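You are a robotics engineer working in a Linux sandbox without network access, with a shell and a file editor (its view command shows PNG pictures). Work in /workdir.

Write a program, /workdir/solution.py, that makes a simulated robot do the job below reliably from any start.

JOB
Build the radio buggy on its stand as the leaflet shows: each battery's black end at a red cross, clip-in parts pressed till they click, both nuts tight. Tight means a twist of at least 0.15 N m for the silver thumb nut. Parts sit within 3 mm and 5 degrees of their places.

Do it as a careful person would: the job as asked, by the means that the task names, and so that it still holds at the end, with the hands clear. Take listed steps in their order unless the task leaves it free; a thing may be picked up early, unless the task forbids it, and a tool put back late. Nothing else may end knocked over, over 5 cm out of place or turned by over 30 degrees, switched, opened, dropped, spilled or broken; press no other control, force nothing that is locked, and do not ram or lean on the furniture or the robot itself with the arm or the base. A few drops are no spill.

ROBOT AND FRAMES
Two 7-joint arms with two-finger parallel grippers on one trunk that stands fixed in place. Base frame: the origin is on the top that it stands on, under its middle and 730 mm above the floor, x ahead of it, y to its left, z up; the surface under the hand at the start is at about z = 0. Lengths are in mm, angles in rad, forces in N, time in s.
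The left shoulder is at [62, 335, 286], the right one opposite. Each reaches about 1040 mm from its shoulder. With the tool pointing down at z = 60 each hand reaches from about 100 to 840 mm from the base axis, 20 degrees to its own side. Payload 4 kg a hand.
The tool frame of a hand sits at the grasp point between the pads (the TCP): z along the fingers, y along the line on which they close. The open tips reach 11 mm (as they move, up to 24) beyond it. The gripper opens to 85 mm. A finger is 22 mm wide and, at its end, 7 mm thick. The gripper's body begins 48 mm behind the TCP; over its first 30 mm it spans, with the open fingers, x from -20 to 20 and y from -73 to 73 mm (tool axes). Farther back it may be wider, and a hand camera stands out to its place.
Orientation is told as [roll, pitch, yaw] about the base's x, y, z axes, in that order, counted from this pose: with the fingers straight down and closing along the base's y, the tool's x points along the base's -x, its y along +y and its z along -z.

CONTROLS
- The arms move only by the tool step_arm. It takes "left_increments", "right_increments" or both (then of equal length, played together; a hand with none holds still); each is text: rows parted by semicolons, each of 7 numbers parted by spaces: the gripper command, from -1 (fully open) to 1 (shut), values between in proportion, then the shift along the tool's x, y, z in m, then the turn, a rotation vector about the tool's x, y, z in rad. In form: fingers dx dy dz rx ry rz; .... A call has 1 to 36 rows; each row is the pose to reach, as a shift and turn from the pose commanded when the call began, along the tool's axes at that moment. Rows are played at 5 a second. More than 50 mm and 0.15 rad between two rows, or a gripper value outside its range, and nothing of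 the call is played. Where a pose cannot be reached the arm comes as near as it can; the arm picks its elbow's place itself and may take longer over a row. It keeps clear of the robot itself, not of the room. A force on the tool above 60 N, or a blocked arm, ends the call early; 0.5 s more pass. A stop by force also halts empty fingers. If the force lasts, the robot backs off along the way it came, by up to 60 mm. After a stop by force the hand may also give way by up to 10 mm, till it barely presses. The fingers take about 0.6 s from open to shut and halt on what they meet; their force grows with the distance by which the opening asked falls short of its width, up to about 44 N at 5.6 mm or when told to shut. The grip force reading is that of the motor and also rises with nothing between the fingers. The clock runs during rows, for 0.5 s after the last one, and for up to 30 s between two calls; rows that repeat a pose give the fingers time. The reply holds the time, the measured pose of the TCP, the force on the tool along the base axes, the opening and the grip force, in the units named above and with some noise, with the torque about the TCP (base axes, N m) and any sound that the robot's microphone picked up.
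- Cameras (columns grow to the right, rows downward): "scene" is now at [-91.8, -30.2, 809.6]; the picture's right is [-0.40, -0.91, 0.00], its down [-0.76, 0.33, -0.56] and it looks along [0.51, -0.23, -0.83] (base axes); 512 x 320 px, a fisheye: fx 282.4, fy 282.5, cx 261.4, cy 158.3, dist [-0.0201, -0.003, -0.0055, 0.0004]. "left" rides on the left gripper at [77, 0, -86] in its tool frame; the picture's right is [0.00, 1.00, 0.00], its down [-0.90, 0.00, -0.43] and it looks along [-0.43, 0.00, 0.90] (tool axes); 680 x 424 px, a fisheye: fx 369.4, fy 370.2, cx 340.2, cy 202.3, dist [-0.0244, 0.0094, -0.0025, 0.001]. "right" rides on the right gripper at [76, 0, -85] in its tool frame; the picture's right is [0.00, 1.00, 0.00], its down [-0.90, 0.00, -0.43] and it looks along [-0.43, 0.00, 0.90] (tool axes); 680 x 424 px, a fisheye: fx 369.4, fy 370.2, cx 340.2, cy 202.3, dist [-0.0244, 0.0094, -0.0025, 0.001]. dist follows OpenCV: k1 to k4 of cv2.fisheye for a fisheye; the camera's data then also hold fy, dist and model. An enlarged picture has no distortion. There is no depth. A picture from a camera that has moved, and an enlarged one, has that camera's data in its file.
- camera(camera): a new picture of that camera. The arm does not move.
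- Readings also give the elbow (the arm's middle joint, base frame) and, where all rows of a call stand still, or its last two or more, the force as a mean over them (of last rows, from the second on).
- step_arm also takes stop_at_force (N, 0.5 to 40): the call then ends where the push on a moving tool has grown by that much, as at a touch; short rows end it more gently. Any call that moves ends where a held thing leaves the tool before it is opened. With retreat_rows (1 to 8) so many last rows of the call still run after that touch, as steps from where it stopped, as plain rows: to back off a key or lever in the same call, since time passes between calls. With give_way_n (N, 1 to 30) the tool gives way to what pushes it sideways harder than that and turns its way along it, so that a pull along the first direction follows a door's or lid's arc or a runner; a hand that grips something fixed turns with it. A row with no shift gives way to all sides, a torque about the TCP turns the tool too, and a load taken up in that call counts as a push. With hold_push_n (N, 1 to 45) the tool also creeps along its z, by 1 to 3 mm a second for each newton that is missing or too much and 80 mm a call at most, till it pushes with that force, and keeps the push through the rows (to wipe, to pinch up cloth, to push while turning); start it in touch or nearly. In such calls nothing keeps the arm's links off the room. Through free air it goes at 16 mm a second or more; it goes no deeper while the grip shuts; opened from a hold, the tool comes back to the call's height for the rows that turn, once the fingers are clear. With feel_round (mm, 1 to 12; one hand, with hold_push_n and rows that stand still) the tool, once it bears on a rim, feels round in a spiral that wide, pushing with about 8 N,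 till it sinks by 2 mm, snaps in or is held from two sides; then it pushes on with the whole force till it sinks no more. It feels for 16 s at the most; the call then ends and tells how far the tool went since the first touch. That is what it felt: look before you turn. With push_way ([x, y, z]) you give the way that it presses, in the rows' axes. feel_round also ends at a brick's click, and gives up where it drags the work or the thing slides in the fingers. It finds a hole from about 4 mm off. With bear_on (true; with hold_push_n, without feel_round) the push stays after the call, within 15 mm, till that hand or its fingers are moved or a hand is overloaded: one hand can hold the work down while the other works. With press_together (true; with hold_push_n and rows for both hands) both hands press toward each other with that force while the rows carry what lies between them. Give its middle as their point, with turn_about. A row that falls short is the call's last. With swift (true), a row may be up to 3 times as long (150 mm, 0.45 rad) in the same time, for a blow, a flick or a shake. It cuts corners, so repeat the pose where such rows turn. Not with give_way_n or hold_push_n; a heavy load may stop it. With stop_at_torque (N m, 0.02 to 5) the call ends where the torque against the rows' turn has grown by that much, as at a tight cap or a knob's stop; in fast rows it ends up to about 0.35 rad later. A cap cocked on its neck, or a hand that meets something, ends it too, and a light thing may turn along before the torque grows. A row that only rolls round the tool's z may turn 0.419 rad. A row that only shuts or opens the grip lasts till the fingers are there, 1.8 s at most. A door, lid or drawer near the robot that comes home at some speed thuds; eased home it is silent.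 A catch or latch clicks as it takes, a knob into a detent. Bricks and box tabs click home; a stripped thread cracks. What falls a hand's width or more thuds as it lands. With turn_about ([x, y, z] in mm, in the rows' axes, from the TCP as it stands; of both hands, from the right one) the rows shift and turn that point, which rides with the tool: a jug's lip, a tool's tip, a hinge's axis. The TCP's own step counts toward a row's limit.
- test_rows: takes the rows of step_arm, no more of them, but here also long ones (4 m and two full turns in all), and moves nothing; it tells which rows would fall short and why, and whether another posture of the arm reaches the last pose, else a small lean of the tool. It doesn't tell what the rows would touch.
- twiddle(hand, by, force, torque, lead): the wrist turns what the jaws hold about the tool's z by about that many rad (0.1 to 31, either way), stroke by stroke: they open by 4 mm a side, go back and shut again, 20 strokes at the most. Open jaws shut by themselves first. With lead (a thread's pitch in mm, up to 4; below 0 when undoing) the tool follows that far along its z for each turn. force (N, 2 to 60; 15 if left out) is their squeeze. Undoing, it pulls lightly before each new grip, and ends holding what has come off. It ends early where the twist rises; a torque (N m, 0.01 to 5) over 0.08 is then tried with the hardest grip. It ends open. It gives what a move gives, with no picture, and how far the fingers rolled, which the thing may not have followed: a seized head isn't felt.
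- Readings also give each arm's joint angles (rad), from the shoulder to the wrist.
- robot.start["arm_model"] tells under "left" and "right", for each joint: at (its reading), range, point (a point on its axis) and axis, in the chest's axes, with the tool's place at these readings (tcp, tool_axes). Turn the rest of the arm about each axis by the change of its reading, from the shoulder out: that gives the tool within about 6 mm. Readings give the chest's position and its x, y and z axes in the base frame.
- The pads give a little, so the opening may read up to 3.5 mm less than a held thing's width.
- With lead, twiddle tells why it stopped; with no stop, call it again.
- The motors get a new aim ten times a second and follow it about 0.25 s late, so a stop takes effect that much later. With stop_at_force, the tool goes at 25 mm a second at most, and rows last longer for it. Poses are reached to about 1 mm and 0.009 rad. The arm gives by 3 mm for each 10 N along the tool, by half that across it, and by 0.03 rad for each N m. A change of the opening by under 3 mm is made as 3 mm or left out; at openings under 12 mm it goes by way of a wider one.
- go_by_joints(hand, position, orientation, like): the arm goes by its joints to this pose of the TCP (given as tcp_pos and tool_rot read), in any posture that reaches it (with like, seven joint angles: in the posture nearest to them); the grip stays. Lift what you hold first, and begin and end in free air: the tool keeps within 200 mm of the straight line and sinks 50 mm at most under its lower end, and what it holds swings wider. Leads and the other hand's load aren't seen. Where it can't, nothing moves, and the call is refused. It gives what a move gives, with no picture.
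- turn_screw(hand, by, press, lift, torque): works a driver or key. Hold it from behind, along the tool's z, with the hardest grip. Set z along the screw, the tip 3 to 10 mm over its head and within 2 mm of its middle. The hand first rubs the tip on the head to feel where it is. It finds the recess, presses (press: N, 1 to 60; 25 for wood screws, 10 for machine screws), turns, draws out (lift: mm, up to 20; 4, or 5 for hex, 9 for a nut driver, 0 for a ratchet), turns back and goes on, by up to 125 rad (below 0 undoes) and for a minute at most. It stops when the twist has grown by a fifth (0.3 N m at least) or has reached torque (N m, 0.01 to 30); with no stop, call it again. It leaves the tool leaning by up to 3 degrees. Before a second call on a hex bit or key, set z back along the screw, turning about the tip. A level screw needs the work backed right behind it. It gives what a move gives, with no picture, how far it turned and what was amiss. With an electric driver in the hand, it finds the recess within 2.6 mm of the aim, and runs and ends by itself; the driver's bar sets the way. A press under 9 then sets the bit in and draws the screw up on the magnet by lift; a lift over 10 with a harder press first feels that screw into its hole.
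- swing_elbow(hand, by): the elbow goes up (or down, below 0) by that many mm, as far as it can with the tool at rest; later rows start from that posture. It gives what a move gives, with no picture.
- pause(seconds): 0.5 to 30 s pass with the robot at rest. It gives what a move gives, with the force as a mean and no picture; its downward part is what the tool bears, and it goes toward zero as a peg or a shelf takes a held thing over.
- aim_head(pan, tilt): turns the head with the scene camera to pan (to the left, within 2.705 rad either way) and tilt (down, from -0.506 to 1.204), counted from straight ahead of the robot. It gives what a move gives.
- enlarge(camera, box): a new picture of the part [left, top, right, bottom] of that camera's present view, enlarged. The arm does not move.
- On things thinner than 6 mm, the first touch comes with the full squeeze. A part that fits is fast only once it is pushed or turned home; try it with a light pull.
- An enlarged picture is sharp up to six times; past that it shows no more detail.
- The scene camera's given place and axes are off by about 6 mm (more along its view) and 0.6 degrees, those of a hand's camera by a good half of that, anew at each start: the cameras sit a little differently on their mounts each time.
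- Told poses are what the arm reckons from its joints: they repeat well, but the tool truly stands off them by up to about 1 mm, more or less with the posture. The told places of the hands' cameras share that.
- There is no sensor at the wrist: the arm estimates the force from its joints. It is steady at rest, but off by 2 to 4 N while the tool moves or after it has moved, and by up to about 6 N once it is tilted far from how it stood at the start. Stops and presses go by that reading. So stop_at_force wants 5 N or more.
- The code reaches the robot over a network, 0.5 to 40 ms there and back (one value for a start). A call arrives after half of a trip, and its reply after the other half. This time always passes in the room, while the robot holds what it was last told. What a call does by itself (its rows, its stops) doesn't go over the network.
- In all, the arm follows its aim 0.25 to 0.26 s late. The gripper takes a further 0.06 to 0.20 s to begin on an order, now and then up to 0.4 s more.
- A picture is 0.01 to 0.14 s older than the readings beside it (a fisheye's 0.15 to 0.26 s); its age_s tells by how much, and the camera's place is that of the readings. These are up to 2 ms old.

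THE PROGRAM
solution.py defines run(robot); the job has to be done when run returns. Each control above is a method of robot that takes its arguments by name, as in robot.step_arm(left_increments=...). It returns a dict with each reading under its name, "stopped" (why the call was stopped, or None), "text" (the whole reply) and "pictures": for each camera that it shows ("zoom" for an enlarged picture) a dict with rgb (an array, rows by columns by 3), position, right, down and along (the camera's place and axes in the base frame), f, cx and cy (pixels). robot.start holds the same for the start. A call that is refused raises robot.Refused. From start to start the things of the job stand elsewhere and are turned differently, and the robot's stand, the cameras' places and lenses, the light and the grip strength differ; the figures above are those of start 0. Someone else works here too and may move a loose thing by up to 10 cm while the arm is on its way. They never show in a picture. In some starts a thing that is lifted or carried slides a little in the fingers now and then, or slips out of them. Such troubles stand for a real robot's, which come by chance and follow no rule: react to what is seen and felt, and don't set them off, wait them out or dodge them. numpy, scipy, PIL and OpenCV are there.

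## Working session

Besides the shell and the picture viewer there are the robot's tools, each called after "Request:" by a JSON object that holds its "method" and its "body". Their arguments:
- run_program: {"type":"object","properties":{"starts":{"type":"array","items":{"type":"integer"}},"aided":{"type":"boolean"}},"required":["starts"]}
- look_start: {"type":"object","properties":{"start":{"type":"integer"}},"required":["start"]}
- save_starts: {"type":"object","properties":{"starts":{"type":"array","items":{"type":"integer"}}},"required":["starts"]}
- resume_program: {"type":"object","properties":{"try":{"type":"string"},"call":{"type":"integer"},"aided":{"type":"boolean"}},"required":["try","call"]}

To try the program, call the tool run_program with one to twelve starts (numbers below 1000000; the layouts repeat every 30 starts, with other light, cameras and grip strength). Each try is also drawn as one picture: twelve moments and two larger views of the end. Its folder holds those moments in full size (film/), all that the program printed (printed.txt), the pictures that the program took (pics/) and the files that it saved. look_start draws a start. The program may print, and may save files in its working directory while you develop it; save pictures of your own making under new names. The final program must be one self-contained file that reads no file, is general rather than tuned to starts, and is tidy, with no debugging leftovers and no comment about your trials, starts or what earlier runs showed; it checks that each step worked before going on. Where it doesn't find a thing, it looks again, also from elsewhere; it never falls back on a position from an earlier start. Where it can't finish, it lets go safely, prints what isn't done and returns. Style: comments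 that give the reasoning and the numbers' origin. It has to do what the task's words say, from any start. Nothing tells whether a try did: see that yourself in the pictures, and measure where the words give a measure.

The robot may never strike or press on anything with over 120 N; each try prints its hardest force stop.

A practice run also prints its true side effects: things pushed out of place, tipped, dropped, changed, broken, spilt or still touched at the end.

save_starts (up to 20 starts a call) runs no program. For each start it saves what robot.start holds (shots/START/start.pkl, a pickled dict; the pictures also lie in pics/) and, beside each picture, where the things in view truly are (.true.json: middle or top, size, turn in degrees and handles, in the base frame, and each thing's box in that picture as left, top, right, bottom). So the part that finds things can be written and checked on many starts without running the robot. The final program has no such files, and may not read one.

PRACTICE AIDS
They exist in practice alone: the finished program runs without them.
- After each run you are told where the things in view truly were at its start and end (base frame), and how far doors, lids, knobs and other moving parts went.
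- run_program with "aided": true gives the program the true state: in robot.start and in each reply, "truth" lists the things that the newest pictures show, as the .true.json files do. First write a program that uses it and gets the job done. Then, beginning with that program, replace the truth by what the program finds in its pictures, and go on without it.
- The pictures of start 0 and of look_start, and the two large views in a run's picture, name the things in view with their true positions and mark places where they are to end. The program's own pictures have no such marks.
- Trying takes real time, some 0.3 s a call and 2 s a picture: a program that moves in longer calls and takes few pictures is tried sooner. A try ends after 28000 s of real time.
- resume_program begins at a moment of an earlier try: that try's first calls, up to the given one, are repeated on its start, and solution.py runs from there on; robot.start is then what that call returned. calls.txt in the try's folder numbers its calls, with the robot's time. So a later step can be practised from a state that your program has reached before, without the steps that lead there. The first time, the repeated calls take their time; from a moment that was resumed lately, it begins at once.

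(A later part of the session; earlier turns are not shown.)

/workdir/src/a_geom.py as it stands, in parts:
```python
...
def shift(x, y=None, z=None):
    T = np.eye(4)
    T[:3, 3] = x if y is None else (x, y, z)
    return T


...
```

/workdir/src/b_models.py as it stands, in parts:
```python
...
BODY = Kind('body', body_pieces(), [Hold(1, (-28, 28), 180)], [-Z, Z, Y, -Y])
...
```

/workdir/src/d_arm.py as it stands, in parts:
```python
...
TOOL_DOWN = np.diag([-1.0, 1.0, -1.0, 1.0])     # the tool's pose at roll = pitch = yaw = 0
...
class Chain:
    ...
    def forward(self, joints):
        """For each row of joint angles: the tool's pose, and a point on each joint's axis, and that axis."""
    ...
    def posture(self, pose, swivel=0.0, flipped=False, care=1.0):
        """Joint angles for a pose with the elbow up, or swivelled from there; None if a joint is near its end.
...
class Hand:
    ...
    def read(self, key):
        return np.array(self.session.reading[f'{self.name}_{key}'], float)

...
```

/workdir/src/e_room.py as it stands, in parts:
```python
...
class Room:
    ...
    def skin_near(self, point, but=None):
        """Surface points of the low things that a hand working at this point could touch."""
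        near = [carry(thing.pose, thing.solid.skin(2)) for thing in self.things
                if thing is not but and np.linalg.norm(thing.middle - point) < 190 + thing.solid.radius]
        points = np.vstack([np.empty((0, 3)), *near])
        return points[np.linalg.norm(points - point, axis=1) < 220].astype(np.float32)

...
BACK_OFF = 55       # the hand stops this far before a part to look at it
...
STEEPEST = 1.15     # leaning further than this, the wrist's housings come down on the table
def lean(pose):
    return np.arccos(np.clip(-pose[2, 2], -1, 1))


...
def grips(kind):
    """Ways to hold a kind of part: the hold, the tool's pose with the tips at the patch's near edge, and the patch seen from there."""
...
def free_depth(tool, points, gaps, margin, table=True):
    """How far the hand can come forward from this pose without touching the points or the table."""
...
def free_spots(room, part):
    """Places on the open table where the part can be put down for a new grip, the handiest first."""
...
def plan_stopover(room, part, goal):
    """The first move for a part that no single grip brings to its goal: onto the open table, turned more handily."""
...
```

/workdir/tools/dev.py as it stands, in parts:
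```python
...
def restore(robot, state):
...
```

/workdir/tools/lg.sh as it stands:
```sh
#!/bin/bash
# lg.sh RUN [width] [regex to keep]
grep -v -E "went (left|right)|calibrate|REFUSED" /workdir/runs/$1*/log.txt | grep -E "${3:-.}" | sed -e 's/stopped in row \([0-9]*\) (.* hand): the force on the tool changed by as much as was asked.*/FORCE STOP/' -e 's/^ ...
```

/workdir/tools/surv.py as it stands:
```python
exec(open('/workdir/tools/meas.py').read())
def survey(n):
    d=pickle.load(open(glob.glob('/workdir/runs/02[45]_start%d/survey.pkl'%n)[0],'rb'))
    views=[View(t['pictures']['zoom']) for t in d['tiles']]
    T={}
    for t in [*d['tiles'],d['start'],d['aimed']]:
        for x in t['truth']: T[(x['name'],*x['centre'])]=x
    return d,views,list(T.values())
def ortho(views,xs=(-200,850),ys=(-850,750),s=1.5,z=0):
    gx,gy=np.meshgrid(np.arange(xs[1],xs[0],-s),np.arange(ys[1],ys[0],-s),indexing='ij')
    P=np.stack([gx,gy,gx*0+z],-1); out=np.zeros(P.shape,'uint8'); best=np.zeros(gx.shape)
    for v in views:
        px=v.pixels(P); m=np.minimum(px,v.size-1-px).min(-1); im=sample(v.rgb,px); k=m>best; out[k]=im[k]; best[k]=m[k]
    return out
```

```bash
cd /workdir && tools/lg.sh 034_start4 170 | awk '$1>=473 && $1<=545' | head -70; cat tools/shown.py
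```

```text
476 inspect thumb nut nut(341,-385,14)0.91
476 plan thumb nut right 0.09 True 0.01 0.00 1
479 approach 0.82 0.92 0.00 18.82
482 grasp False 25.60 25.20 [-0.19 0.14 0.5] [0.5 2.2 1.2]
484 in hand [0.73 0.91 0.9 0.85] [-0.74 -0.06 -0.] [-0.02 -0.14 0.07]
487 in hand [0.94 0.94 0.93 0.78] [0. 0. 0.] [-0. 0. 0.]
487 buggy 0.79 [0.21 0.53 0.19] 0.33
487 line up [-0.72 0.6 22.] [0.12 -0.18 -0.27]
489 <step_arm> FORCE STOP
489 down True [-0.22 -0.2 5.2] [-0.9 1.9 1.6]
495 buggy 0.73 [0.23 0.47 0.08] -0.01
495 tried 0.70 [0.76 -1.12 0.91]
495 tried 0.91 [-0.03 -0.04 4.73]
495 tried 0.86 [-0.56 1.2 8.33]
495 placed 0.91 [-0.03 -0.04 4.73] [-0.29 0.06 -0.2]
497 <twiddle> fingers rolled: 16.93 | strokes: 6
497 twiddled [-1.8 1.6 -2.04] 38.80 [1.46 0.98 1.76 2.35 -1.01 1.28 -3.07]
506 buggy 0.72 [-0.71 0.33 0.5] -0.79
506 tried 0.83 [0.29 -0.87 0.61]
506 tried 0.93 [-0.29 0.58 4.35]
506 tried 0.84 [-0.55 1.72 7.04]
506 placed 0.93 [-0.29 0.58 4.35] [-0.39 -0.32 0.34]
508 <twiddle> fingers rolled: 16.93 | strokes: 6
508 twiddled [-0.28 0.06 -2.8] 38.40 [1.46 0.95 1.74 2.35 -1. 1.25 -3.06]
517 buggy 0.75 [-0.81 0.92 0.01] -0.69
517 tried 0.79 [-0.11 -0.17 0.11]
517 tried 0.80 [-0.64 1.12 3.93]
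517 tried 0.83 [-0.91 1.69 5.51]
517 placed 0.80 [-0.64 1.12 3.93] [0.4 0.19 0.01]
519 <twiddle> fingers rolled: 3.77 | strokes: 3 | stopped: the twist at the wrist rose to the torque asked for
519 twiddled [-0.43 -0.36 0.29] 38.00 [1.46 0.86 1.67 2.35 -0.97 1.15 -2.85]
524 buggy 0.70 [-0.51 -0.75 -0.13] -0.37
524 tried 0.78 [-0.07 0.18 0.01]
524 tried 0.80 [-0.67 1.42 3.76]
524 tried 0.83 [-0.82 1.9 5.09]
524 placed 0.80 [-0.67 1.42 3.76] [0.24 0.12 0.02]
526 <twiddle> fingers rolled: 0.035 | strokes: 2 | stopped: the twist at the wrist rose to the torque asked for
526 twiddled [-0.84 -0.36 -0.14] 38.00 [0.49 0.27 0.05 2.33 -0.03 0.55 -0.11]
528 buggy 0.74 [-0.48 -0.01 -0.08] -0.03
528 tried 0.83 [-0.09 0.3 0.23]
528 tried 0.84 [-0.5 1.6 3.79]
528 tried 0.82 [-0.57 2.04 5.14]
528 placed 0.84 [-0.5 1.6 3.79] [-0.76 -0.33 -0.05]
528 TROUBLE thumb nut it does not sit right
531 inspect thumb nut
533 search [322.93 -206.32 0.] 763 nut(310,-209,80)0.80
535 inspect thumb nut
537 search [322.93 -206.32 0.] 753
541 search [322.93 93.68 0.] 619 wing(279,129,11)0.91
544 search [322.93 -536.32 0.] 488 aerial(450,-444,57)0.74
"""shown.py run [calls...]: sheet of noted views with model edges"""
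exec(open('/workdir/tools/meas.py').read())
def unname(s): return eval(s) if isinstance(s, str) else Solid(s)
def load_note(f):
    d=pickle.load(open(f,'rb')); T=d['told']; m=Mount(); m.offset=d['mount']
    v=View(dict(rgb=cv2.imdecode(d['jpg'],1),position=T[:3,3],right=T[:3,0],along=T[:3,2],f=d['f'],cx=d['centre'][0]+.5,cy=d['centre'][1]+.5),m)
    v.cover=[Thing(Solid(p),T) for p,T in d['cover']]
    v.things=[Thing(unname(s),T) for s,T in d['things']]
    v.room=[Thing(unname(s),T) for s,T in d['room']]
    v.others=[t for t in v.room if not any(t.solid is u.solid and np.linalg.norm(t.middle-u.middle)<12 for u in v.things)]
    v.text=d['text']; return v
def notes(run,calls):
    fs=sorted(glob.glob('/workdir/runs/%s*/n[0-9]*.pkl'%run),key=lambda f:[int(x) for x in f.split('/n')[-1][:-4].split('_')])
    by={int(f.split('/n')[-1][:4]):f for f in fs}
    return [by[c] for c in (calls or by)]
if __name__=='__main__' and sys.argv[0].endswith('shown.py'):
    a=sys.argv[2:]; raw='raw' in a; a=[int(x) for x in a if x!='raw']
    ims=[]
    for f in notes(sys.argv[1],a):
        v=load_note(f); im=overlay(v,[] if raw else v.things,others=v.others)
        cv2.putText(im,f.split('/n')[-1][:4]+' '+v.text[:22],(5,22),0,0.7,(0,255,255),2); ims.append(im)
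    n=len(ims); cols=1 if n==1 else 2 if n<=4 else 3 if n<=9 else 4 if n<=16 else 6
    sheet(ims,cols,sc=min(1,2.2/cols))
```

```bash
cd /workdir && python3 tools/shown.py 034_start4 528 531 533 535 && cp view/a.png view/b.png && python3 tools/shown.py 034_start4 528 531 533 535 raw
```

```text
(no output)
```

View /workdir/view/a.png

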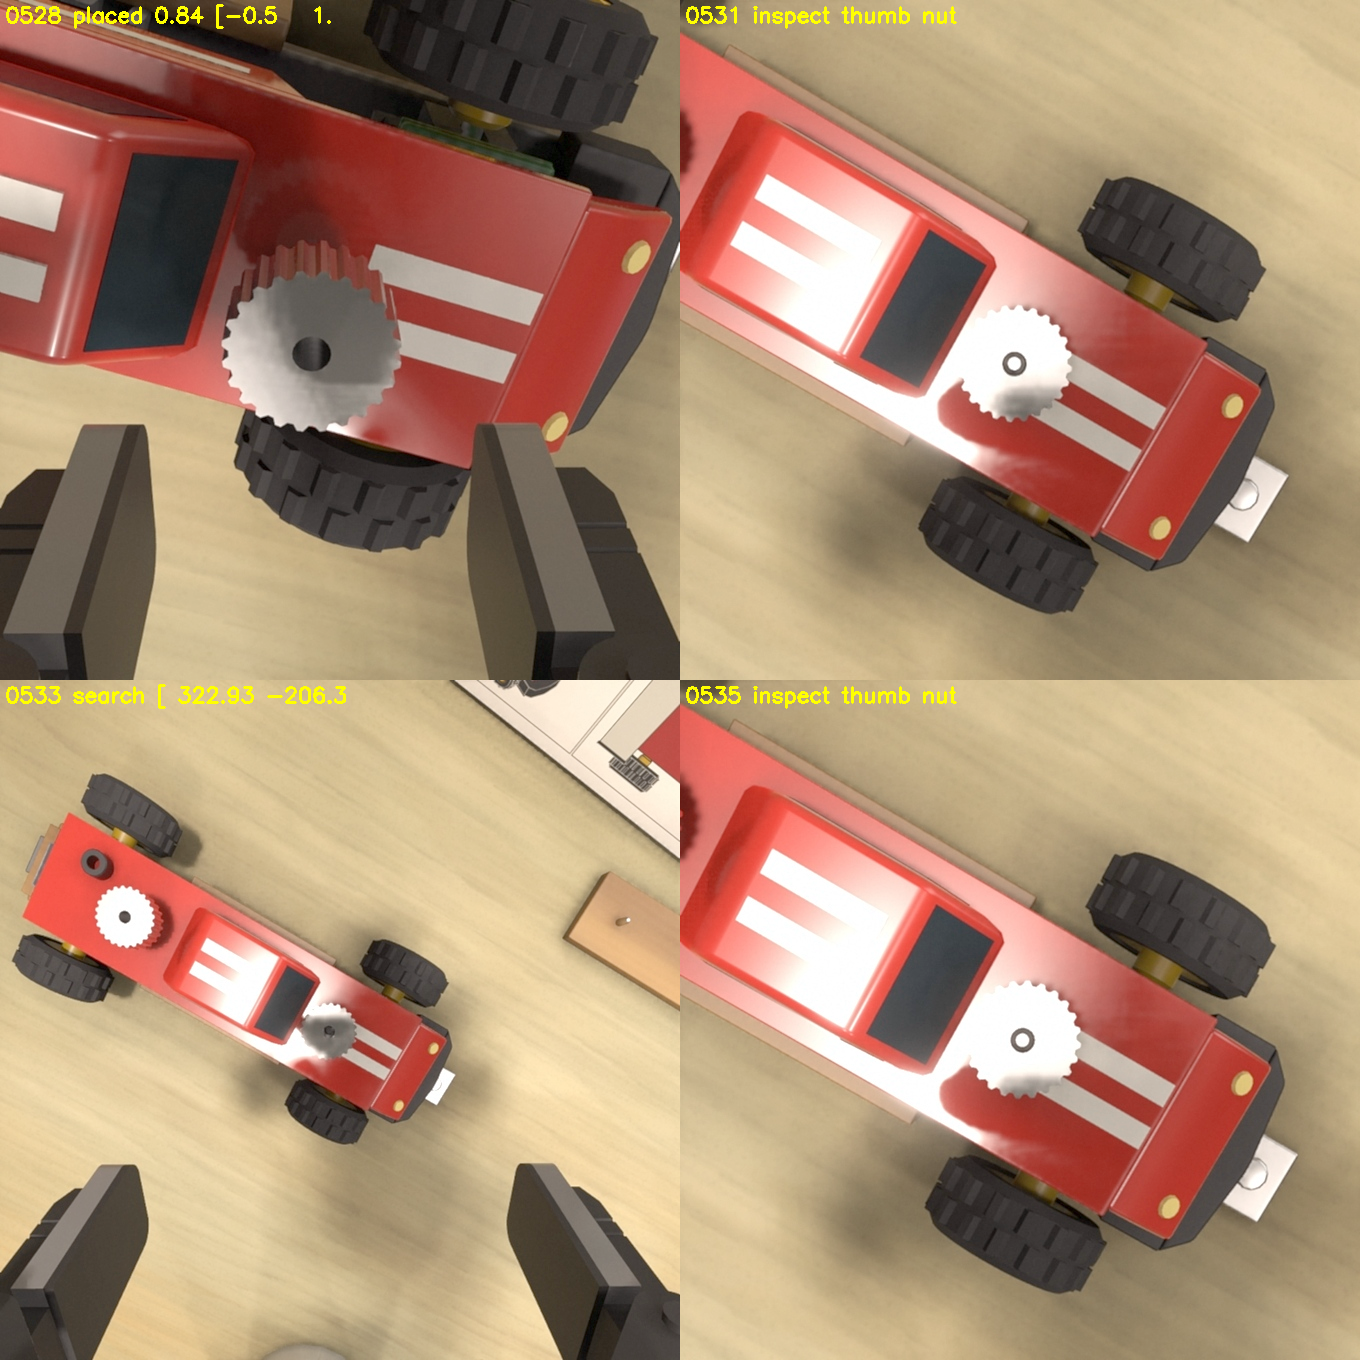

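```bash
cd /workdir && cat tools/offline.py tools/base.py | head -70; tools/lg.sh 034_start10 170 | awk '$1>=470 && $1<=560' | grep -v tried | head -50
```

```text
import sys, json, glob, pickle, time
exec(''.join(open(f).read() for f in sorted(glob.glob('/workdir/src/[a-y]_*.py')))+open('/workdir/tools/truth.py').read())
np.set_printoptions(suppress=True, precision=2, linewidth=200)
class Fake:
    def __init__(s,n): s.start=pickle.load(open('/workdir/shots/%d/start.pkl'%n,'rb'))
def setup(n):
    S=Session(Fake(n)); H=[Hand(S,'left'),Hand(S,'right')]; room=Room(H)
    T=[]
    for f in glob.glob('/workdir/shots/%d/pics/*.true.json'%n):
        J=json.load(open(f)); T+=J if isinstance(J,list) else J['things']
    truth_room(room,T)
    for h in H: h.resting=room.parking(h)
    return room,H
import numpy as np, cv2, pickle, json
from scipy.spatial.transform import Rotation as Rot
R0 = np.diag([-1., 1., -1.])
def rot_of(rpy): return Rot.from_euler('xyz', rpy).as_matrix() @ R0
def rpy_of(R): return Rot.from_matrix(R @ R0).as_euler('xyz')
def down(yaw, pitch=0., roll=0.):
    return Rot.from_euler('z', yaw).as_matrix() @ Rot.from_euler('y', pitch).as_matrix() @ Rot.from_euler('x', roll).as_matrix() @ R0
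class Arm:
    def __init__(s, robot, name):
        s.r, s.n = robot, name
        s.p = np.array(robot.start[name+'_tcp_pos'], float)
        s.R = rot_of(robot.start[name+'_tool_rot'])
        s.g = -1.
        s.last = robot.start
    def rows(s, poses):
        out = []
        for p, R, g in poses:
            d = s.R.T @ (p - s.p) / 1000
            rv = Rot.from_matrix(s.R.T @ R).as_rotvec()
            out.append(' '.join('%.6f' % v for v in (g, *d, *rv)))
        return ';'.join(out)
    def move(s, p=None, R=None, g=None, step=45., astep=0.14, hold=0, **kw):
        p = s.p if p is None else np.array(p, float); R = s.R if R is None else R
        g = s.g if g is None else g
        rv = Rot.from_matrix(s.R.T @ R).as_rotvec()
        n = max(1, int(np.ceil(max(np.linalg.norm(p - s.p) / step, np.linalg.norm(rv) / astep))))
        poses = [(s.p + (p - s.p) * k / n, s.R @ Rot.from_rotvec(rv * k / n).as_matrix(), g) for k in range(1, n + 1)]
        poses += [poses[-1]] * hold
        for i in range(0, len(poses), 36):
            ch = poses[i:i + 36]
            r = s.r.step_arm(**{s.n + '_increments': s.rows(ch)}, **kw)
            s.last = r; s.g = g
            if r['stopped'] or 'out of reach' in r['text']:
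                print('STOP', r['stopped'], [l for l in r['text'].split('\n') if 'reach' in l])
                s.p = np.array(r[s.n + '_tcp_pos'], float); s.R = rot_of(r[s.n + '_tool_rot'])
                return r
            s.p, s.R = ch[-1][0], ch[-1][1]
        return r
def save(name, pic):
    cv2.imwrite(name + '.png', pic['rgb'][..., ::-1])
    json.dump({k: (v.tolist() if hasattr(v, 'tolist') else v) for k, v in pic.items() if k != 'rgb'}, open(name + '.json', 'w'))
def project(pic, P):
    P = np.atleast_2d(np.array(P, float)) - pic['position']
    x, y, z = P @ pic['right'], P @ pic['down'], P @ pic['along']
    if pic.get('model') == 'fisheye':
        r = np.hypot(x, y) + 1e-12; th = np.arctan2(r, z); k = pic['dist']
        d = th * (1 + k[0]*th**2 + k[1]*th**4 + k[2]*th**6 + k[3]*th**8)
        return np.stack([pic['cx'] + pic['f']*d*x/r, pic['cy'] + pic['fy']*d*y/r], 1)
    return np.stack([pic['cx'] + pic['f']*x/z, pic['cy'] + pic['f']*y/z], 1)
def zoom_at(robot, cam, pic, P, hw, hh=None, name=None):
    u, v = project(pic, P)[0]; hh = hh or hw
    b = [int(max(0, u-hw)), int(max(0, v-hh)), int(min(680, u+hw)), int(min(424, v+hh))]
    r = robot.enlarge(camera=cam, box=b)
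    if name: save(name, r['pictures']['zoom'])
    print(name, b, r['text'].replace('\n', ' '), r['pictures']['zoom']['rgb'].shape)
    return r['pictures']['zoom']
CAM_P = np.array([76.5, 0, -85.5]); CAM_A = np.array([-0.4291, 0, 0.9033])
470 search [112.38 -262.46 0.] 8 nut(231,-270,14)0.96
473 search [-37.62 -442.46 0.] 6
476 search [682.38 97.54 0.] 4
478 search [52.38 67.54 0.] 3
481 search [262.38 -862.46 0.] 0
485 inspect thumb nut nut(230,-269,14)0.81
485 plan thumb nut left 0.08 True 0.02 0.00 1
490 approach 0.74 1.02 0.00 18.56
493 grasp False 25.10 25.20 [0.01 0.04 -0.21] [-0.9 0.7 0.6]
495 in hand [0.69 0.81 0.79 0.76] [-0.2 -0.85 0.17] [-0.27 0.03 -0.06]
499 in hand [0.85 0.86 0.86 0.8] [0. 0. 0.] [0. -0. -0.]
499 buggy 0.80 [-0.68 -0.15 0.] 0.39
499 line up [0.44 -0.78 22.57] [-0.03 0.11 -0.42]
501 <step_arm> FORCE STOP
501 down True [1.14 -0.28 4.77] [-1.5 1.6 0.8]
507 buggy 0.78 [-1.91 -0.11 0.23] 0.27
507 placed 0.92 [1.83 1.25 7.56] [0.12 0.79 5.57]
509 <twiddle> fingers rolled: 16.057 | strokes: 6
509 twiddled [-0.13 -1.07 -0.49] 38.40 [0.49 0.91 -1.03 1.58 0.84 1.14 2.84]
515 buggy 0.75 [-0.59 -0.68 -0.04] 0.02
515 placed 0.95 [0.33 0.98 4.18] [-0.24 0.38 0.05]
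517 <twiddle> fingers rolled: 16.057 | strokes: 6
517 twiddled [0.76 -0.56 -1.74] 38.80 [0.49 0.92 -1.03 1.58 0.84 1.14 2.84]
524 buggy 0.82 [-1.88 -0.79 0.14] -0.04
524 placed 0.84 [2.71 2.02 5.11] [-0.44 1.12 -2.32]
524 TROUBLE thumb nut it is not on its post
527 search [322.38 -112.46 0.] 735
531 search [172.38 127.54 0.] 631
534 search [262.38 -382.46 0.] 531 wing(378,-546,11)0.94
537 search [502.38 187.54 0.] 429
541 search [22.38 -172.46 0.] 401
544 search [532.38 -562.46 0.] 299 wing(379,-546,11)0.85
546 search [202.38 -652.46 0.] 195 wing(379,-546,11)0.90
548 search [472.38 -292.46 0.] 182 aerial(450,-443,57)0.86
551 search [292.38 337.54 0.] 160
555 search [-37.62 -502.46 0.] 136
559 search [412.38 -802.46 0.] 82
```

```bash
cd /workdir && grep -E " search | inspect " runs/034_start10/log.txt | awk '{ $2=""; print }' | sed 's/  */ /g' | grep -E "search \[ ?(4[0-9][0-9]|5[0-9][0-9])[.0-9]* -(3|4)" | cut -c1-200
```

```text
694 search [ 442.38 -322.46 0. ] 4 aerial(450,-443,57)0.84
780 search [ 442.38 -382.46 0. ] 2 wing(379,-546,10)0.93 aerial(450,-445,57)0.86
874 search [ 412.38 -382.46 0. ] 90 wing(378,-545,11)0.91 aerial(449,-444,57)0.88
```

```bash
cd /workdir && python3 tools/shown.py 034_start10 507 524 527 780 && cp view/a.png view/b.png; cat tools/t_view.py; grep -n "def overlay" -A18 tools/meas.py
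```

```text
"""t_view.py run [calls]: offline finder on saved top views; compares with truth"""
import sys
A=sys.argv[1:]; sys.argv=['x']
exec(open('/workdir/tools/shown.py').read()); exec(open('/workdir/tools/truth.py').read())
src=open('/workdir/tools/surv.py').read(); exec(src[src.index('def survey'):src.index('def ortho')])
DBG='dbg' in A; A=[a for a in A if a!='dbg']
def note(*a,**k): pass
KIT=[s.kind for s in leaflet_steps([0]*3)]
class FakeRoom(Room):
    def __init__(s): pass
    def screens(s,eye): return s.cover
def view_room(f,T):
    d=pickle.load(open(f,'rb')); v=load_note(f); room=FakeRoom(); room.cover=v.cover; room.table=d['table']
    fixed,_=truth_fixed(T); room.chassis=v.room[0]; room.racks=[v.room[1],fixed[2]]; room.parts=[]
    return d,v,room
if __name__=='__main__' and A:
  for run in A[0].split(','):
    n=int(run.split('start')[1]); T=survey(n%30)[2]; P=[truth_part(t) for t in T if truth_kind(t['name'])]
    good=[]; t0=time.time(); cnt=0
    for f in notes(run,[int(a) for a in A[1:]]):
        if pickle.load(open(f,'rb')).get('top') is None: continue
        d,v,room=view_room(f,T); top=top_view(room,v,*d['top']); F=examine(room,top,KIT); used=[]; line=''; cnt+=1
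        for p in F:
            q=min([q for q in P if q.kind is p.kind]+[Part(p.kind,shift(9e3,0,0))],key=lambda q:np.linalg.norm(q.middle-p.middle)); e=np.linalg.norm(p.middle-q.middle)
            a=np.degrees(apart(p.pose_like(q.pose),q.pose)[1])
            if e<20: used.append(q); good.append((p.kind.name,*p.info))
            if e>8 or a>12 and p.kind is not WING: line+=' %s%s e%.0f a%.0f s%.0f q%.2f v%.1f r%.2f E%.2f;'%('FALSE ' if e>=20 else '',p.kind.name,e,a,*p.info)
        miss=[(q.kind.name,round(float(top.covered(q)[2]),1)) for q in P if q not in used and top.covered(q)[2]>0.8]
        if line or miss: print(f.split('/n')[-1][:4],line,'MISSING '+str(miss) if miss else '')
    print(run,cnt,'views %.1f s each'%((time.time()-t0)/cnt))
    pickle.dump(good,open('/tmp/good_%s.pkl'%run,'wb'))
8:def overlay(view, things, gain=1.0, s=1, others=()):
9-    im=np.clip(255*(view.rgb[...,::-1]/255.*gain)**0.75,0,255).astype('uint8')
10-    im=cv2.resize(im,None,fx=s,fy=s,interpolation=cv2.INTER_CUBIC)
11-    for t in things:
12-        e=Edges(view,t,[o for o in [*things,*others] if o is not t],1,count=1500)
13-        if not e.count: continue
14-        m,w=e.match(np.zeros(e.count),0.3)
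15-        for p,ww in zip(e.pixels,w):
16-            x,y=np.round((p+0.5)*s-0.5).astype(int)
17-            if 0<=y<im.shape[0] and 0<=x<im.shape[1]: im[y,x]=(0,255,0) if ww>0.5 else (255,0,255)
18-    return im
19-def sheet(ims, cols, out='/workdir/view/a.png', sc=1):
20-    ims=[cv2.resize(i,None,fx=sc,fy=sc,interpolation=cv2.INTER_AREA) if sc!=1 else i for i in ims]
21-    h=max(i.shape[0] for i in ims); w=max(i.shape[1] for i in ims)
22-    M=np.zeros((h*((len(ims)+cols-1)//cols),w*cols,3),'uint8')
23-    for k,i in enumerate(ims): M[(k//cols)*h:(k//cols)*h+i.shape[0],(k%cols)*w:(k%cols)*w+i.shape[1]]=i
24-    cv2.imwrite(out,M)
25-def bundle(items, mounts=(), reaches=(3,1.5,1,0.6,0.6), psig=1.0, vsig=0.0, lens=0.01, verbose=True):
26-    """items: list of dict(build, params, pose, views, doubt); fits params, poses, mounts (+ per view shift)"""
```

View /workdir/view/a.png

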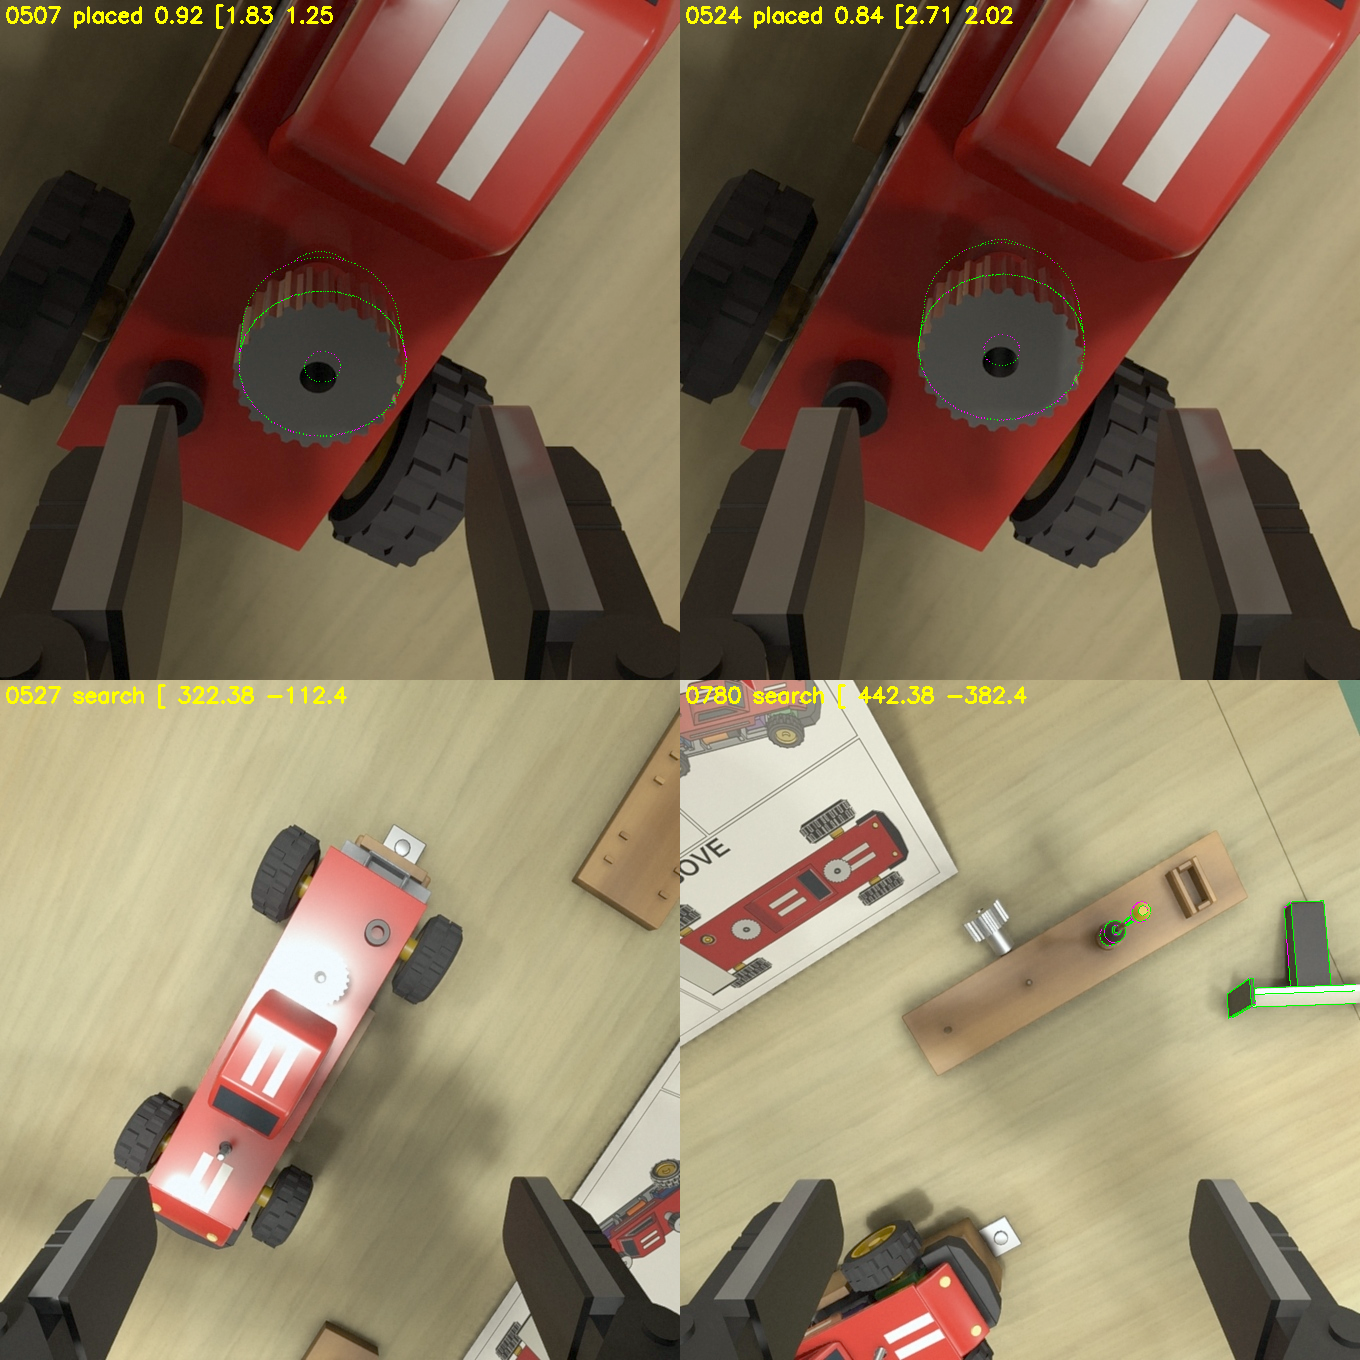

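```bash
cd /workdir && tools/lg.sh 034_start7 170 | awk '$1>=605' | grep -v tried; tools/lg.sh 034_start17 170 | awk '$1>=228 && $1<=285' | grep -v tried; python3 tools/shown.py 034_start7 619 621 628 && cp view/a.png view/b.png;  python3 tools/shown.py 034_start17 250
```

```text
 CHECKPOINT 0 call 145 cpu 230 mem 438
 CHECKPOINT 1 call 176 cpu 250 mem 563
 CHECKPOINT 2 call 202 cpu 267 mem 563
 CHECKPOINT 3 call 226 cpu 275 mem 563
 CHECKPOINT 4 call 251 cpu 296 mem 563
 CHECKPOINT 5 call 275 cpu 319 mem 563
 CHECKPOINT 6 call 304 cpu 329 mem 563
 CHECKPOINT 7 call 334 cpu 340 mem 563
 CHECKPOINT 8 call 368 cpu 363 mem 563
 CHECKPOINT 9 call 392 cpu 372 mem 563
 CHECKPOINT 10 call 418 cpu 382 mem 563
 CHECKPOINT 11 call 443 cpu 394 mem 563
 CHECKPOINT 12 call 492 cpu 402 mem 563
 CHECKPOINT 13 call 547 cpu 410 mem 563
 CHECKPOINT 14 call 583 cpu 432 mem 563
609 approach 0.77 2.08 0.01 1.62
612 grasp False 19.90 20 [-0.01 0.22 -0.39] [-1.5 0.2 1.3]
614 in hand [0.68 0.97 0.97 0.96] [-1.1 -0.96 0.82] [-0.46 0.26 0.33]
619 in hand [0.77 0.9 0.9 0.76] [-1.05 0.1 0.79] [-0.34 0.33 0.33]
619 buggy 0.69 [0.84 -2.29 0.92] 0.38
619 line up [3.52 0.06 41.96] [0.25 -0.54 -0.26]
621 in hand [0.91 0.9 0.89 0.84] [0. 0. 0.] [0. 0. -0.]
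621 buggy 0.65 [2.39 -1.44 -0.17] 0.67
621 line up [-0.38 1.42 41.63] [0.1 -0.26 -0.17]
623 <step_arm> FORCE STOP
623 down True [-0.08 -0.48 2.03] [-2.1 0.2 4.3]
624 <step_arm> heard: snap
624 pushed [-0.08 -0.38 0.23] [-1.7 3.4 25.8]
628 buggy 0.54 [-1.66 -2. 1.56] 0.18
628 placed 0.87 [1.93 -0.95 -1.2] [0.03 -0.35 -0.04]
 CHECKPOINT 15 call 629 cpu 446 mem 563
228 down False [-0.08 -0.43 0.76] [3. 1.8 5.7]
232 buggy 0.80 [0.19 0.11 -0.] -0.35
232 placed 0.72 [-0.18 0.2 0.45] [0.07 -0.03 -0.27]
236 inspect axle clamp axle(410,291,11)0.84
236 plan axle clamp left 0.60 True 0.01 0.00 0
239 approach 0.85 0.56 0.02 9.29
242 grasp False 27.90 28 [-0.31 0.45 -0.17] [0.5 1.3 1.6]
244 in hand [0.57 0.91 0.89 0.84] [-1.16 -0.35 -0.03] [-0.1 0.38 -0.1]
250 in hand [0.88 0.86 0.73 0.54] [0. 0. 0.] [0. 0. 0.]
250 buggy 0.79 [0.4 -0.04 0.31] -0.31
250 line up [0.34 0.25 13.72] [-0.02 -0.11 0.21]
250 TROUBLE axle clamp it has slid so that the fingers have no room
256 <step_arm> FORCE STOP
261 inspect axle clamp axle(411,290,11)0.84
261 plan axle clamp left 0.59 True 0.00 0.00 0
264 approach 0.80 0.81 0.01 9.46
267 grasp False 27.90 28 [0.3 0.44 0.32] [0.3 0.9 2.]
269 in hand [0.55 0.85 0.87 0.87] [-1.28 0.04 -0.28] [0.13 0.48 -0.71]
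275 in hand [0.85 0.85 0.78 0.72] [0. 0. 0.] [-0. 0. -0.]
275 buggy 0.79 [-0.07 -0.14 0.02] -0.48
275 line up [1.43 0.26 14.22] [0.18 0. 0.23]
277 down False [0.23 -0.64 1.72] [0.2 2.3 6.9]
278 <step_arm> heard: snap
278 pushed [0.63 -0.94 0.32] [-1.1 10.9 27.9]
282 buggy 0.69 [0.32 0.33 -0.21] -0.46
282 placed 0.85 [0.01 -0.16 0.16] [-1.16 0.06 -0.07]
```

View /workdir/view/b.png

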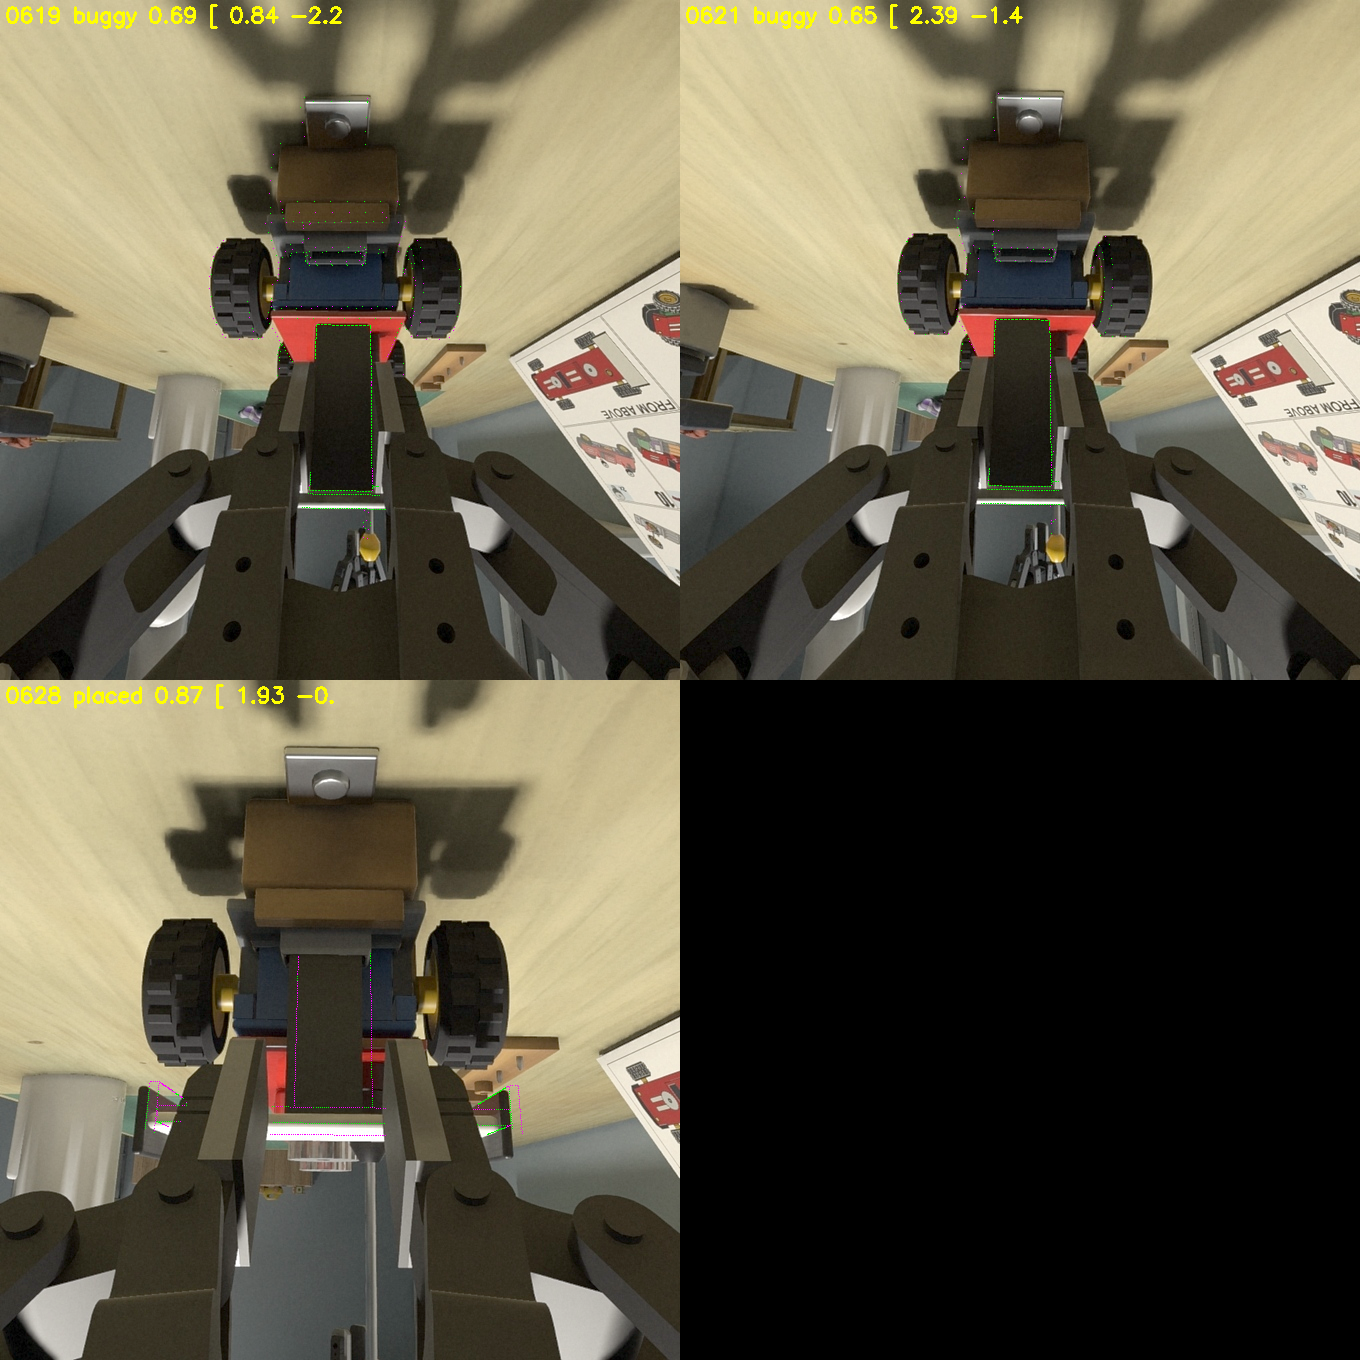

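```bash
cd /workdir && cat > tools/st.py <<'EOF'
"""load(run, tag) -> Builder from a checkpoint, arms parked, no robot"""
import sys, json, glob, pickle, time, zlib, os
os.chdir('/tmp')
exec(''.join(open(f).read() for f in sorted(glob.glob('/workdir/src/[a-y]_*.py')))+open('/workdir/tools/dev.py').read()+open('/workdir/tools/truth.py').read())
def log(t): print(t)
class Fake:
    Refused = ValueError
    def __init__(s, start): s.start = start
def place(b, hand, q):
    T = hand.chain.forward(q)[0][0]; r = b.session.reading
    r[hand.name + '_joint angles'] = list(q); r[hand.name + '_tcp_pos'] = list(T[:3, 3])
    r[hand.name + '_tool_rot'] = list(Rotation.from_matrix((T @ TOOL_DOWN)[:3, :3]).as_euler('xyz')); hand.aim = T
def load(run, tag):
    st = pickle.loads(zlib.decompress(open(glob.glob('/workdir/runs/%s*/state_%s.pkl' % (run, tag))[0], 'rb').read()))
    b = restore(Fake(dict(st['start'])), st)
    for h in b.hands: place(b, h, h.resting)
    return b
EOF
cat > /tmp/t1.py <<'EOF'
exec(open('/workdir/tools/st.py').read())
b=load('034_start17',10); room=b.room
print([(p.kind.name,p.middle) for p in room.parts], room.table)
body=[p for p in room.parts if p.kind is BODY][0]
for h in b.hands: print(h.chain.limit.T, h.chain.upper, h.chain.fore, h.chain.wrist_to_tcp, h.chain.shoulder)
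for g,(hold,pose,patch) in enumerate(grips(BODY)):
    T=body.pose@pose
    if lean(T)>STEEPEST: continue
    out=[]
    for side in (-32,0,32):
      tool=T@shift(side,0,12)
      for h in b.hands:
        out.append(''.join('Y' if room.posture(h,[p],70)[0] is not None else 'k' if any(h.chain.posture(p,s,f) is not None for s in (0,.35,-.35,.7,-.7) for f in (0,1)) else '-' for p in [tool @ shift(-BACK_OFF * Z), tool, shift(40 * Z) @ tool]))
    print(g,round(lean(T),2),T[:3,2],out, free_depth(T,room.skin_near(T[:3,3],but=body),(56,70),1.5))
EOF
OMP_NUM_THREADS=1 python3 /tmp/t1.py
```

```text
[('body', array([ 143.14, -480.32,   17.37])), ('thumb nut', array([ 339.52, -382.47,   24.23])), ('wing', array([ 282.31, -472.38,   11.34])), ('thumb nut', array([ 480.12, -479.45,   14.25])), ('aerial', array([ 349.58, -445.07,   57.28]))] (array([-176.07, -895.2 ]), array([639.93, 427.8 ]))
[[-3.05 -2.2  -3.05  0.03 -3.05 -2.04 -3.05]
 [ 3.05  2.2   3.05  2.53  3.05  2.04  3.05]] 420.81370665514476 314.41926588341244 309.5001568438108 [ 59.9 330.  285.9]
[[-3.05 -2.2  -3.05  0.03 -3.05 -2.04 -3.05]
 [ 3.05  2.2   3.05  2.53  3.05  2.04  3.05]] 420.78063740364485 314.4431454169321 309.5007603033371 [  59.9 -330.   285.9]
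0 0.0 [ 0.  0. -1.] ['---', '---', '---', '---', '---', '---'] 13.393095187950541
1 0.0 [ 0.  0. -1.] ['---', '---', '---', '---', '---', '---'] 13.393095187950541
2 0.26 [-0.    0.26 -0.97] ['---', '---', '---', 'Y-Y', '---', 'YYY'] 35.8335374608877
3 0.26 [-0.    0.26 -0.97] ['---', 'YYY', '---', 'Y-Y', '---', '---'] 35.8335374608877
4 0.52 [-0.    0.5  -0.87] ['---', 'YYY', '---', 'YYY', '---', 'YYY'] 56.33735999083346
5 0.52 [-0.    0.5  -0.87] ['---', 'YYY', '---', 'YYY', '---', 'YYY'] 56.33735999083346
6 0.79 [-0.    0.71 -0.71] ['---', 'YYY', '---', 'YYY', '---', 'YYY'] 72.95285778817082
7 0.79 [-0.    0.71 -0.71] ['---', 'YYY', '---', 'YYY', '---', 'YYY'] 72.95285778817082
8 1.05 [-0.01  0.87 -0.5 ] ['---', 'YYY', '---', 'YYY', '---', 'YYY'] 59.03799862554273
9 1.05 [-0.01  0.87 -0.5 ] ['---', 'YYY', '---', 'YYY', '---', 'YYY'] 83.55986993278214
40 1.05 [ 0.01 -0.87 -0.5 ] ['kkk', 'k--', 'kkk', 'k--', 'kkk', '---'] 86.44616214596442
41 1.05 [ 0.01 -0.87 -0.5 ] ['kkk', '---', 'kkk', 'k--', 'kkk', 'k--'] -62.11113716730839
42 0.79 [ 0.01 -0.71 -0.71] ['kkk', '---', 'kkk', '---', 'kkk', '---'] 75.30923264643978
43 0.79 [ 0.01 -0.71 -0.71] ['kkk', '---', 'kkk', '---', 'kkk', '---'] 75.30923264643978
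44 0.52 [ 0.   -0.5  -0.87] ['kkk', '---', 'kkk', '---', 'kkk', '---'] 58.003685060105845
45 0.52 [ 0.   -0.5  -0.87] ['kkk', '---', 'kkk', '---', 'kkk', '---'] 58.003685060105845
46 0.26 [ 0.   -0.26 -0.97] ['kkk', '---', 'kk-', '---', '---', '---'] 36.69644517662725
47 0.26 [ 0.   -0.26 -0.97] ['---', '---', 'kk-', '---', 'kkk', '---'] 36.69644517662725
```

```bash
cd /workdir && cat > /tmp/t1.py <<'EOF'
exec(open('/workdir/tools/st.py').read())
b=load('034_start17',10); room=b.room
body=[p for p in room.parts if p.kind is BODY][0]
print(free_spots(room,body), body.solid.radius, [t.middle for t in room.furniture])
t=time.time(); print(plan_stopover(room,body,room.chassis.pose@b.steps[0].place), time.time()-t)
EOF
OMP_NUM_THREADS=1 python3 /tmp/t1.py; grep -E "went|plan|TROUBLE|REFUSED" runs/034_start17/log.txt | awk '$1>=423 && $1<=480 || /REFUSED/' | sed 's/  */ /g' | cut -c1-150 | head -50
```

```text
[] 113.90835131806622 [array([-76.5,   0. , 320. ]), array([ 503.59, -185.48,  132.5 ]), array([300.93, 577.8 , 600.  ]), array([789.93,   4.8 , 600.  ]), array([ 757.43, -773.7 ,  220.  ])]
None 0.00121307373046875
 423 1086.6 plan bumper right 2.22 False 0.79 0.79 1
 424 1117.7 went left 0.15 [339.9 298.1 270.2] took 1.10 at [ 0.26 -0.02 0.14 2. 0. 1.16 0.63]
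 426 1124.9 went right 0.02 [ -16.1 -483.7 240.2] took 2.94 at [-0.96 -0.24 0.87 2.24 0.17 1.23 2.48]
 427 1127.8 went right 0.02 [ 173.3 -460.9 240.6] took 2.90 at [-0.13 -0.15 0.45 2.24 0.19 1.22 2.52]
 428 1130.6 went right 0.05 [ 223.3 -273.6 233.8] took 2.80 at [ 0.7 -0.07 0.02 2.24 0.21 1.21 2.55]
 429 1133.5 went right 0.34 [ 65. -159.5 223.3] took 2.90 at [ 1.3 0. -0.64 2.23 0.24 1.2 2.57]
 430 1138.3 went right 0.08 [ -89.6 -350.1 65.6] took 4.80 at [ 2.93 0.87 -0.56 2.11 0.36 1.11 2.7 ]
 437 1153.0 went right 0.01 [-336.8 -338.4 99.1] took 2.96 at [ 2.37 0.72 -0.96 2. 0.61 0.71 1.87]
 438 1155.6 went right 0.02 [-533.9 -190.6 350.1] took 2.60 at [ 1.94 0.5 -1.16 1.78 0.69 0.31 1.26]
 439 1157.8 went right 0.02 [-483.5 19.7 714. ] took 2.20 at [ 1.71 0.12 -0.86 1.51 1.09 -0.14 1.01]
REFUSED go_by_joints it found no way there; nothing moved {'hand': 'right', 'position': array([-334.36, 190.78, 781.89]), 'orientation': array([ 1.8 ,
REFUSED go_by_joints it found no way there; nothing moved {'hand': 'right', 'position': array([-417.05, 112.72, 749.45]), 'orientation': array([ 1.72,
 440 1158.8 went right 0.01 [-452.6 67.7 732.7] took 1.00 at [ 1.64 0.13 -0.83 1.48 1.1 -0.17 1.02]
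REFUSED go_by_joints it found no way there; nothing moved {'hand': 'right', 'position': array([-417.05, 112.72, 749.45]), 'orientation': array([ 1.72,
 440 1158.8 TROUBLE bumper it found no way there; nothing moved
 441 1161.4 went right 0.07 [-563.2 -105.1 633.6] took 2.12 at [ 2.1 0.19 -0.87 1.45 0.77 0.28 1.47]
 442 1163.6 went right 0.04 [-456.4 -274.5 221.3] took 2.20 at [ 2.46 0.44 -0.8 1.85 0.66 0.61 1.99]
 443 1166.4 went right 0.06 [-109.4 -342.1 73.1] took 2.80 at [ 2.82 0.69 -0.72 2.26 0.52 0.95 2.51]
 444 1167.5 went right 0.07 [ -51.1 -341.4 56.7] took 1.10 at [ 2.92 0.87 -0.55 2.24 0.39 0.99 2.66]
 448 1173.9 went left 0.15 [339.9 298.1 270.2] took 1.07 at [ 0.26 -0.02 0.14 2. 0. 1.16 0.63]
 449 1180.1 went right 0.05 [ 72.5 -136.4 244. ] took 3.17 at [ 1.85 -0.02 -0.26 2.22 0.39 1.25 2.48]
 450 1183.1 went right 0.04 [ 237.2 -267.4 247.3] took 3.00 at [ 1.03 -0.08 0.17 2.22 0.34 1.25 2.55]
 451 1185.9 went right 0.01 [ 185.9 -459.8 247.3] took 2.80 at [ 0.15 -0.14 0.53 2.22 0.28 1.26 2.62]
 452 1190.7 went right 0.08 [-103.6 -351.3 231.2] took 4.80 at [-1.52 -0.31 1.29 2.22 0.2 1.27 2.68]
 454 1192.0 plan bumper right 2.25 False 0.78 0.79 1
 455 1223.1 went left 0.15 [339.9 298.1 270.2] took 1.10 at [ 0.26 -0.02 0.14 2. 0. 1.16 0.63]
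 457 1232.5 went right 0.06 [ -87.3 -349.6 61.5] took 8.27 at [-2.93 0.77 0.06 2.14 -0. 1.02 0.06]
 464 1240.7 went right 0.07 [ -48.7 -342.4 157.6] took 1.61 at [-2.9 0.48 0.07 2.22 0.01 1.24 0.06]
 465 1246.8 went right 0.01 [ 177.1 -434. 146.9] took 6.10 at [-0.75 0.3 0.03 2.27 -0.03 1.04 -0.08]
 466 1250.2 went right 0.00 [ 230.5 -259.3 149.3] took 3.40 at [ 0.33 0.21 0.01 2.29 -0.05 0.94 -0.15]
 467 1253.6 went right 0.10 [ 74.8 -116.9 157.8] took 3.40 at [ 1.33 0.12 -0.1 2.32 -0.06 0.84 -0.23]
 468 1258.3 went right 0.08 [278.6 92.1 167.4] took 4.70 at [ 1.08 0.31 -0.02 2.23 0.96 0.02 1.02]
REFUSED go_by_joints it found no way there; nothing moved {'hand': 'right', 'position': array([200.95, 106.26, 157.48]), 'orientation': array([ 0. , -
REFUSED go_by_joints it found no way there; nothing moved {'hand': 'right', 'position': array([260.74, 137.19, 167.79]), 'orientation': array([ 0.4 , 
 469 1259.8 went right 0.02 [277.9 122.9 169.8] took 1.50 at [ 1.01 0.36 0. 2.21 1.15 -0.19 1.4 ]
 470 1261.5 went right 0.03 [260.8 136.4 167.6] took 1.70 at [ 0.95 0.41 0.02 2.2 1.37 -0.4 1.75]
 471 1264.3 went right 0.01 [201.5 106.4 157.4] took 2.80 at [ 0.78 0.51 0.01 2.14 1.83 -0.8 2.43]
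 472 1266.4 went right 0.02 [201.6 105.9 47.1] took 2.10 at [ 0.76 0.81 -0.02 2.18 1.47 -0.74 2.93]
 477 1271.4 plan bumper left 0.40 True 0.00 0.00 1
 478 1274.8 went right 0.02 [222.8 71.5 269.6] took 3.13 at [ 0.67 0.26 0.02 2.03 2.15 -1.01 2.06]
 479 1278.2 went right 0.19 [399.2 45.3 371. ] took 3.40 at [ 0.67 -0.04 -0.12 2.19 1.28 -0.07 1.9 ]
 480 1281.5 went right 0.04 [ 275.6 -207. 267. ] took 3.30 at [ 0.33 -0.34 -0.59 2.36 0.4 0.84 1.76]
```

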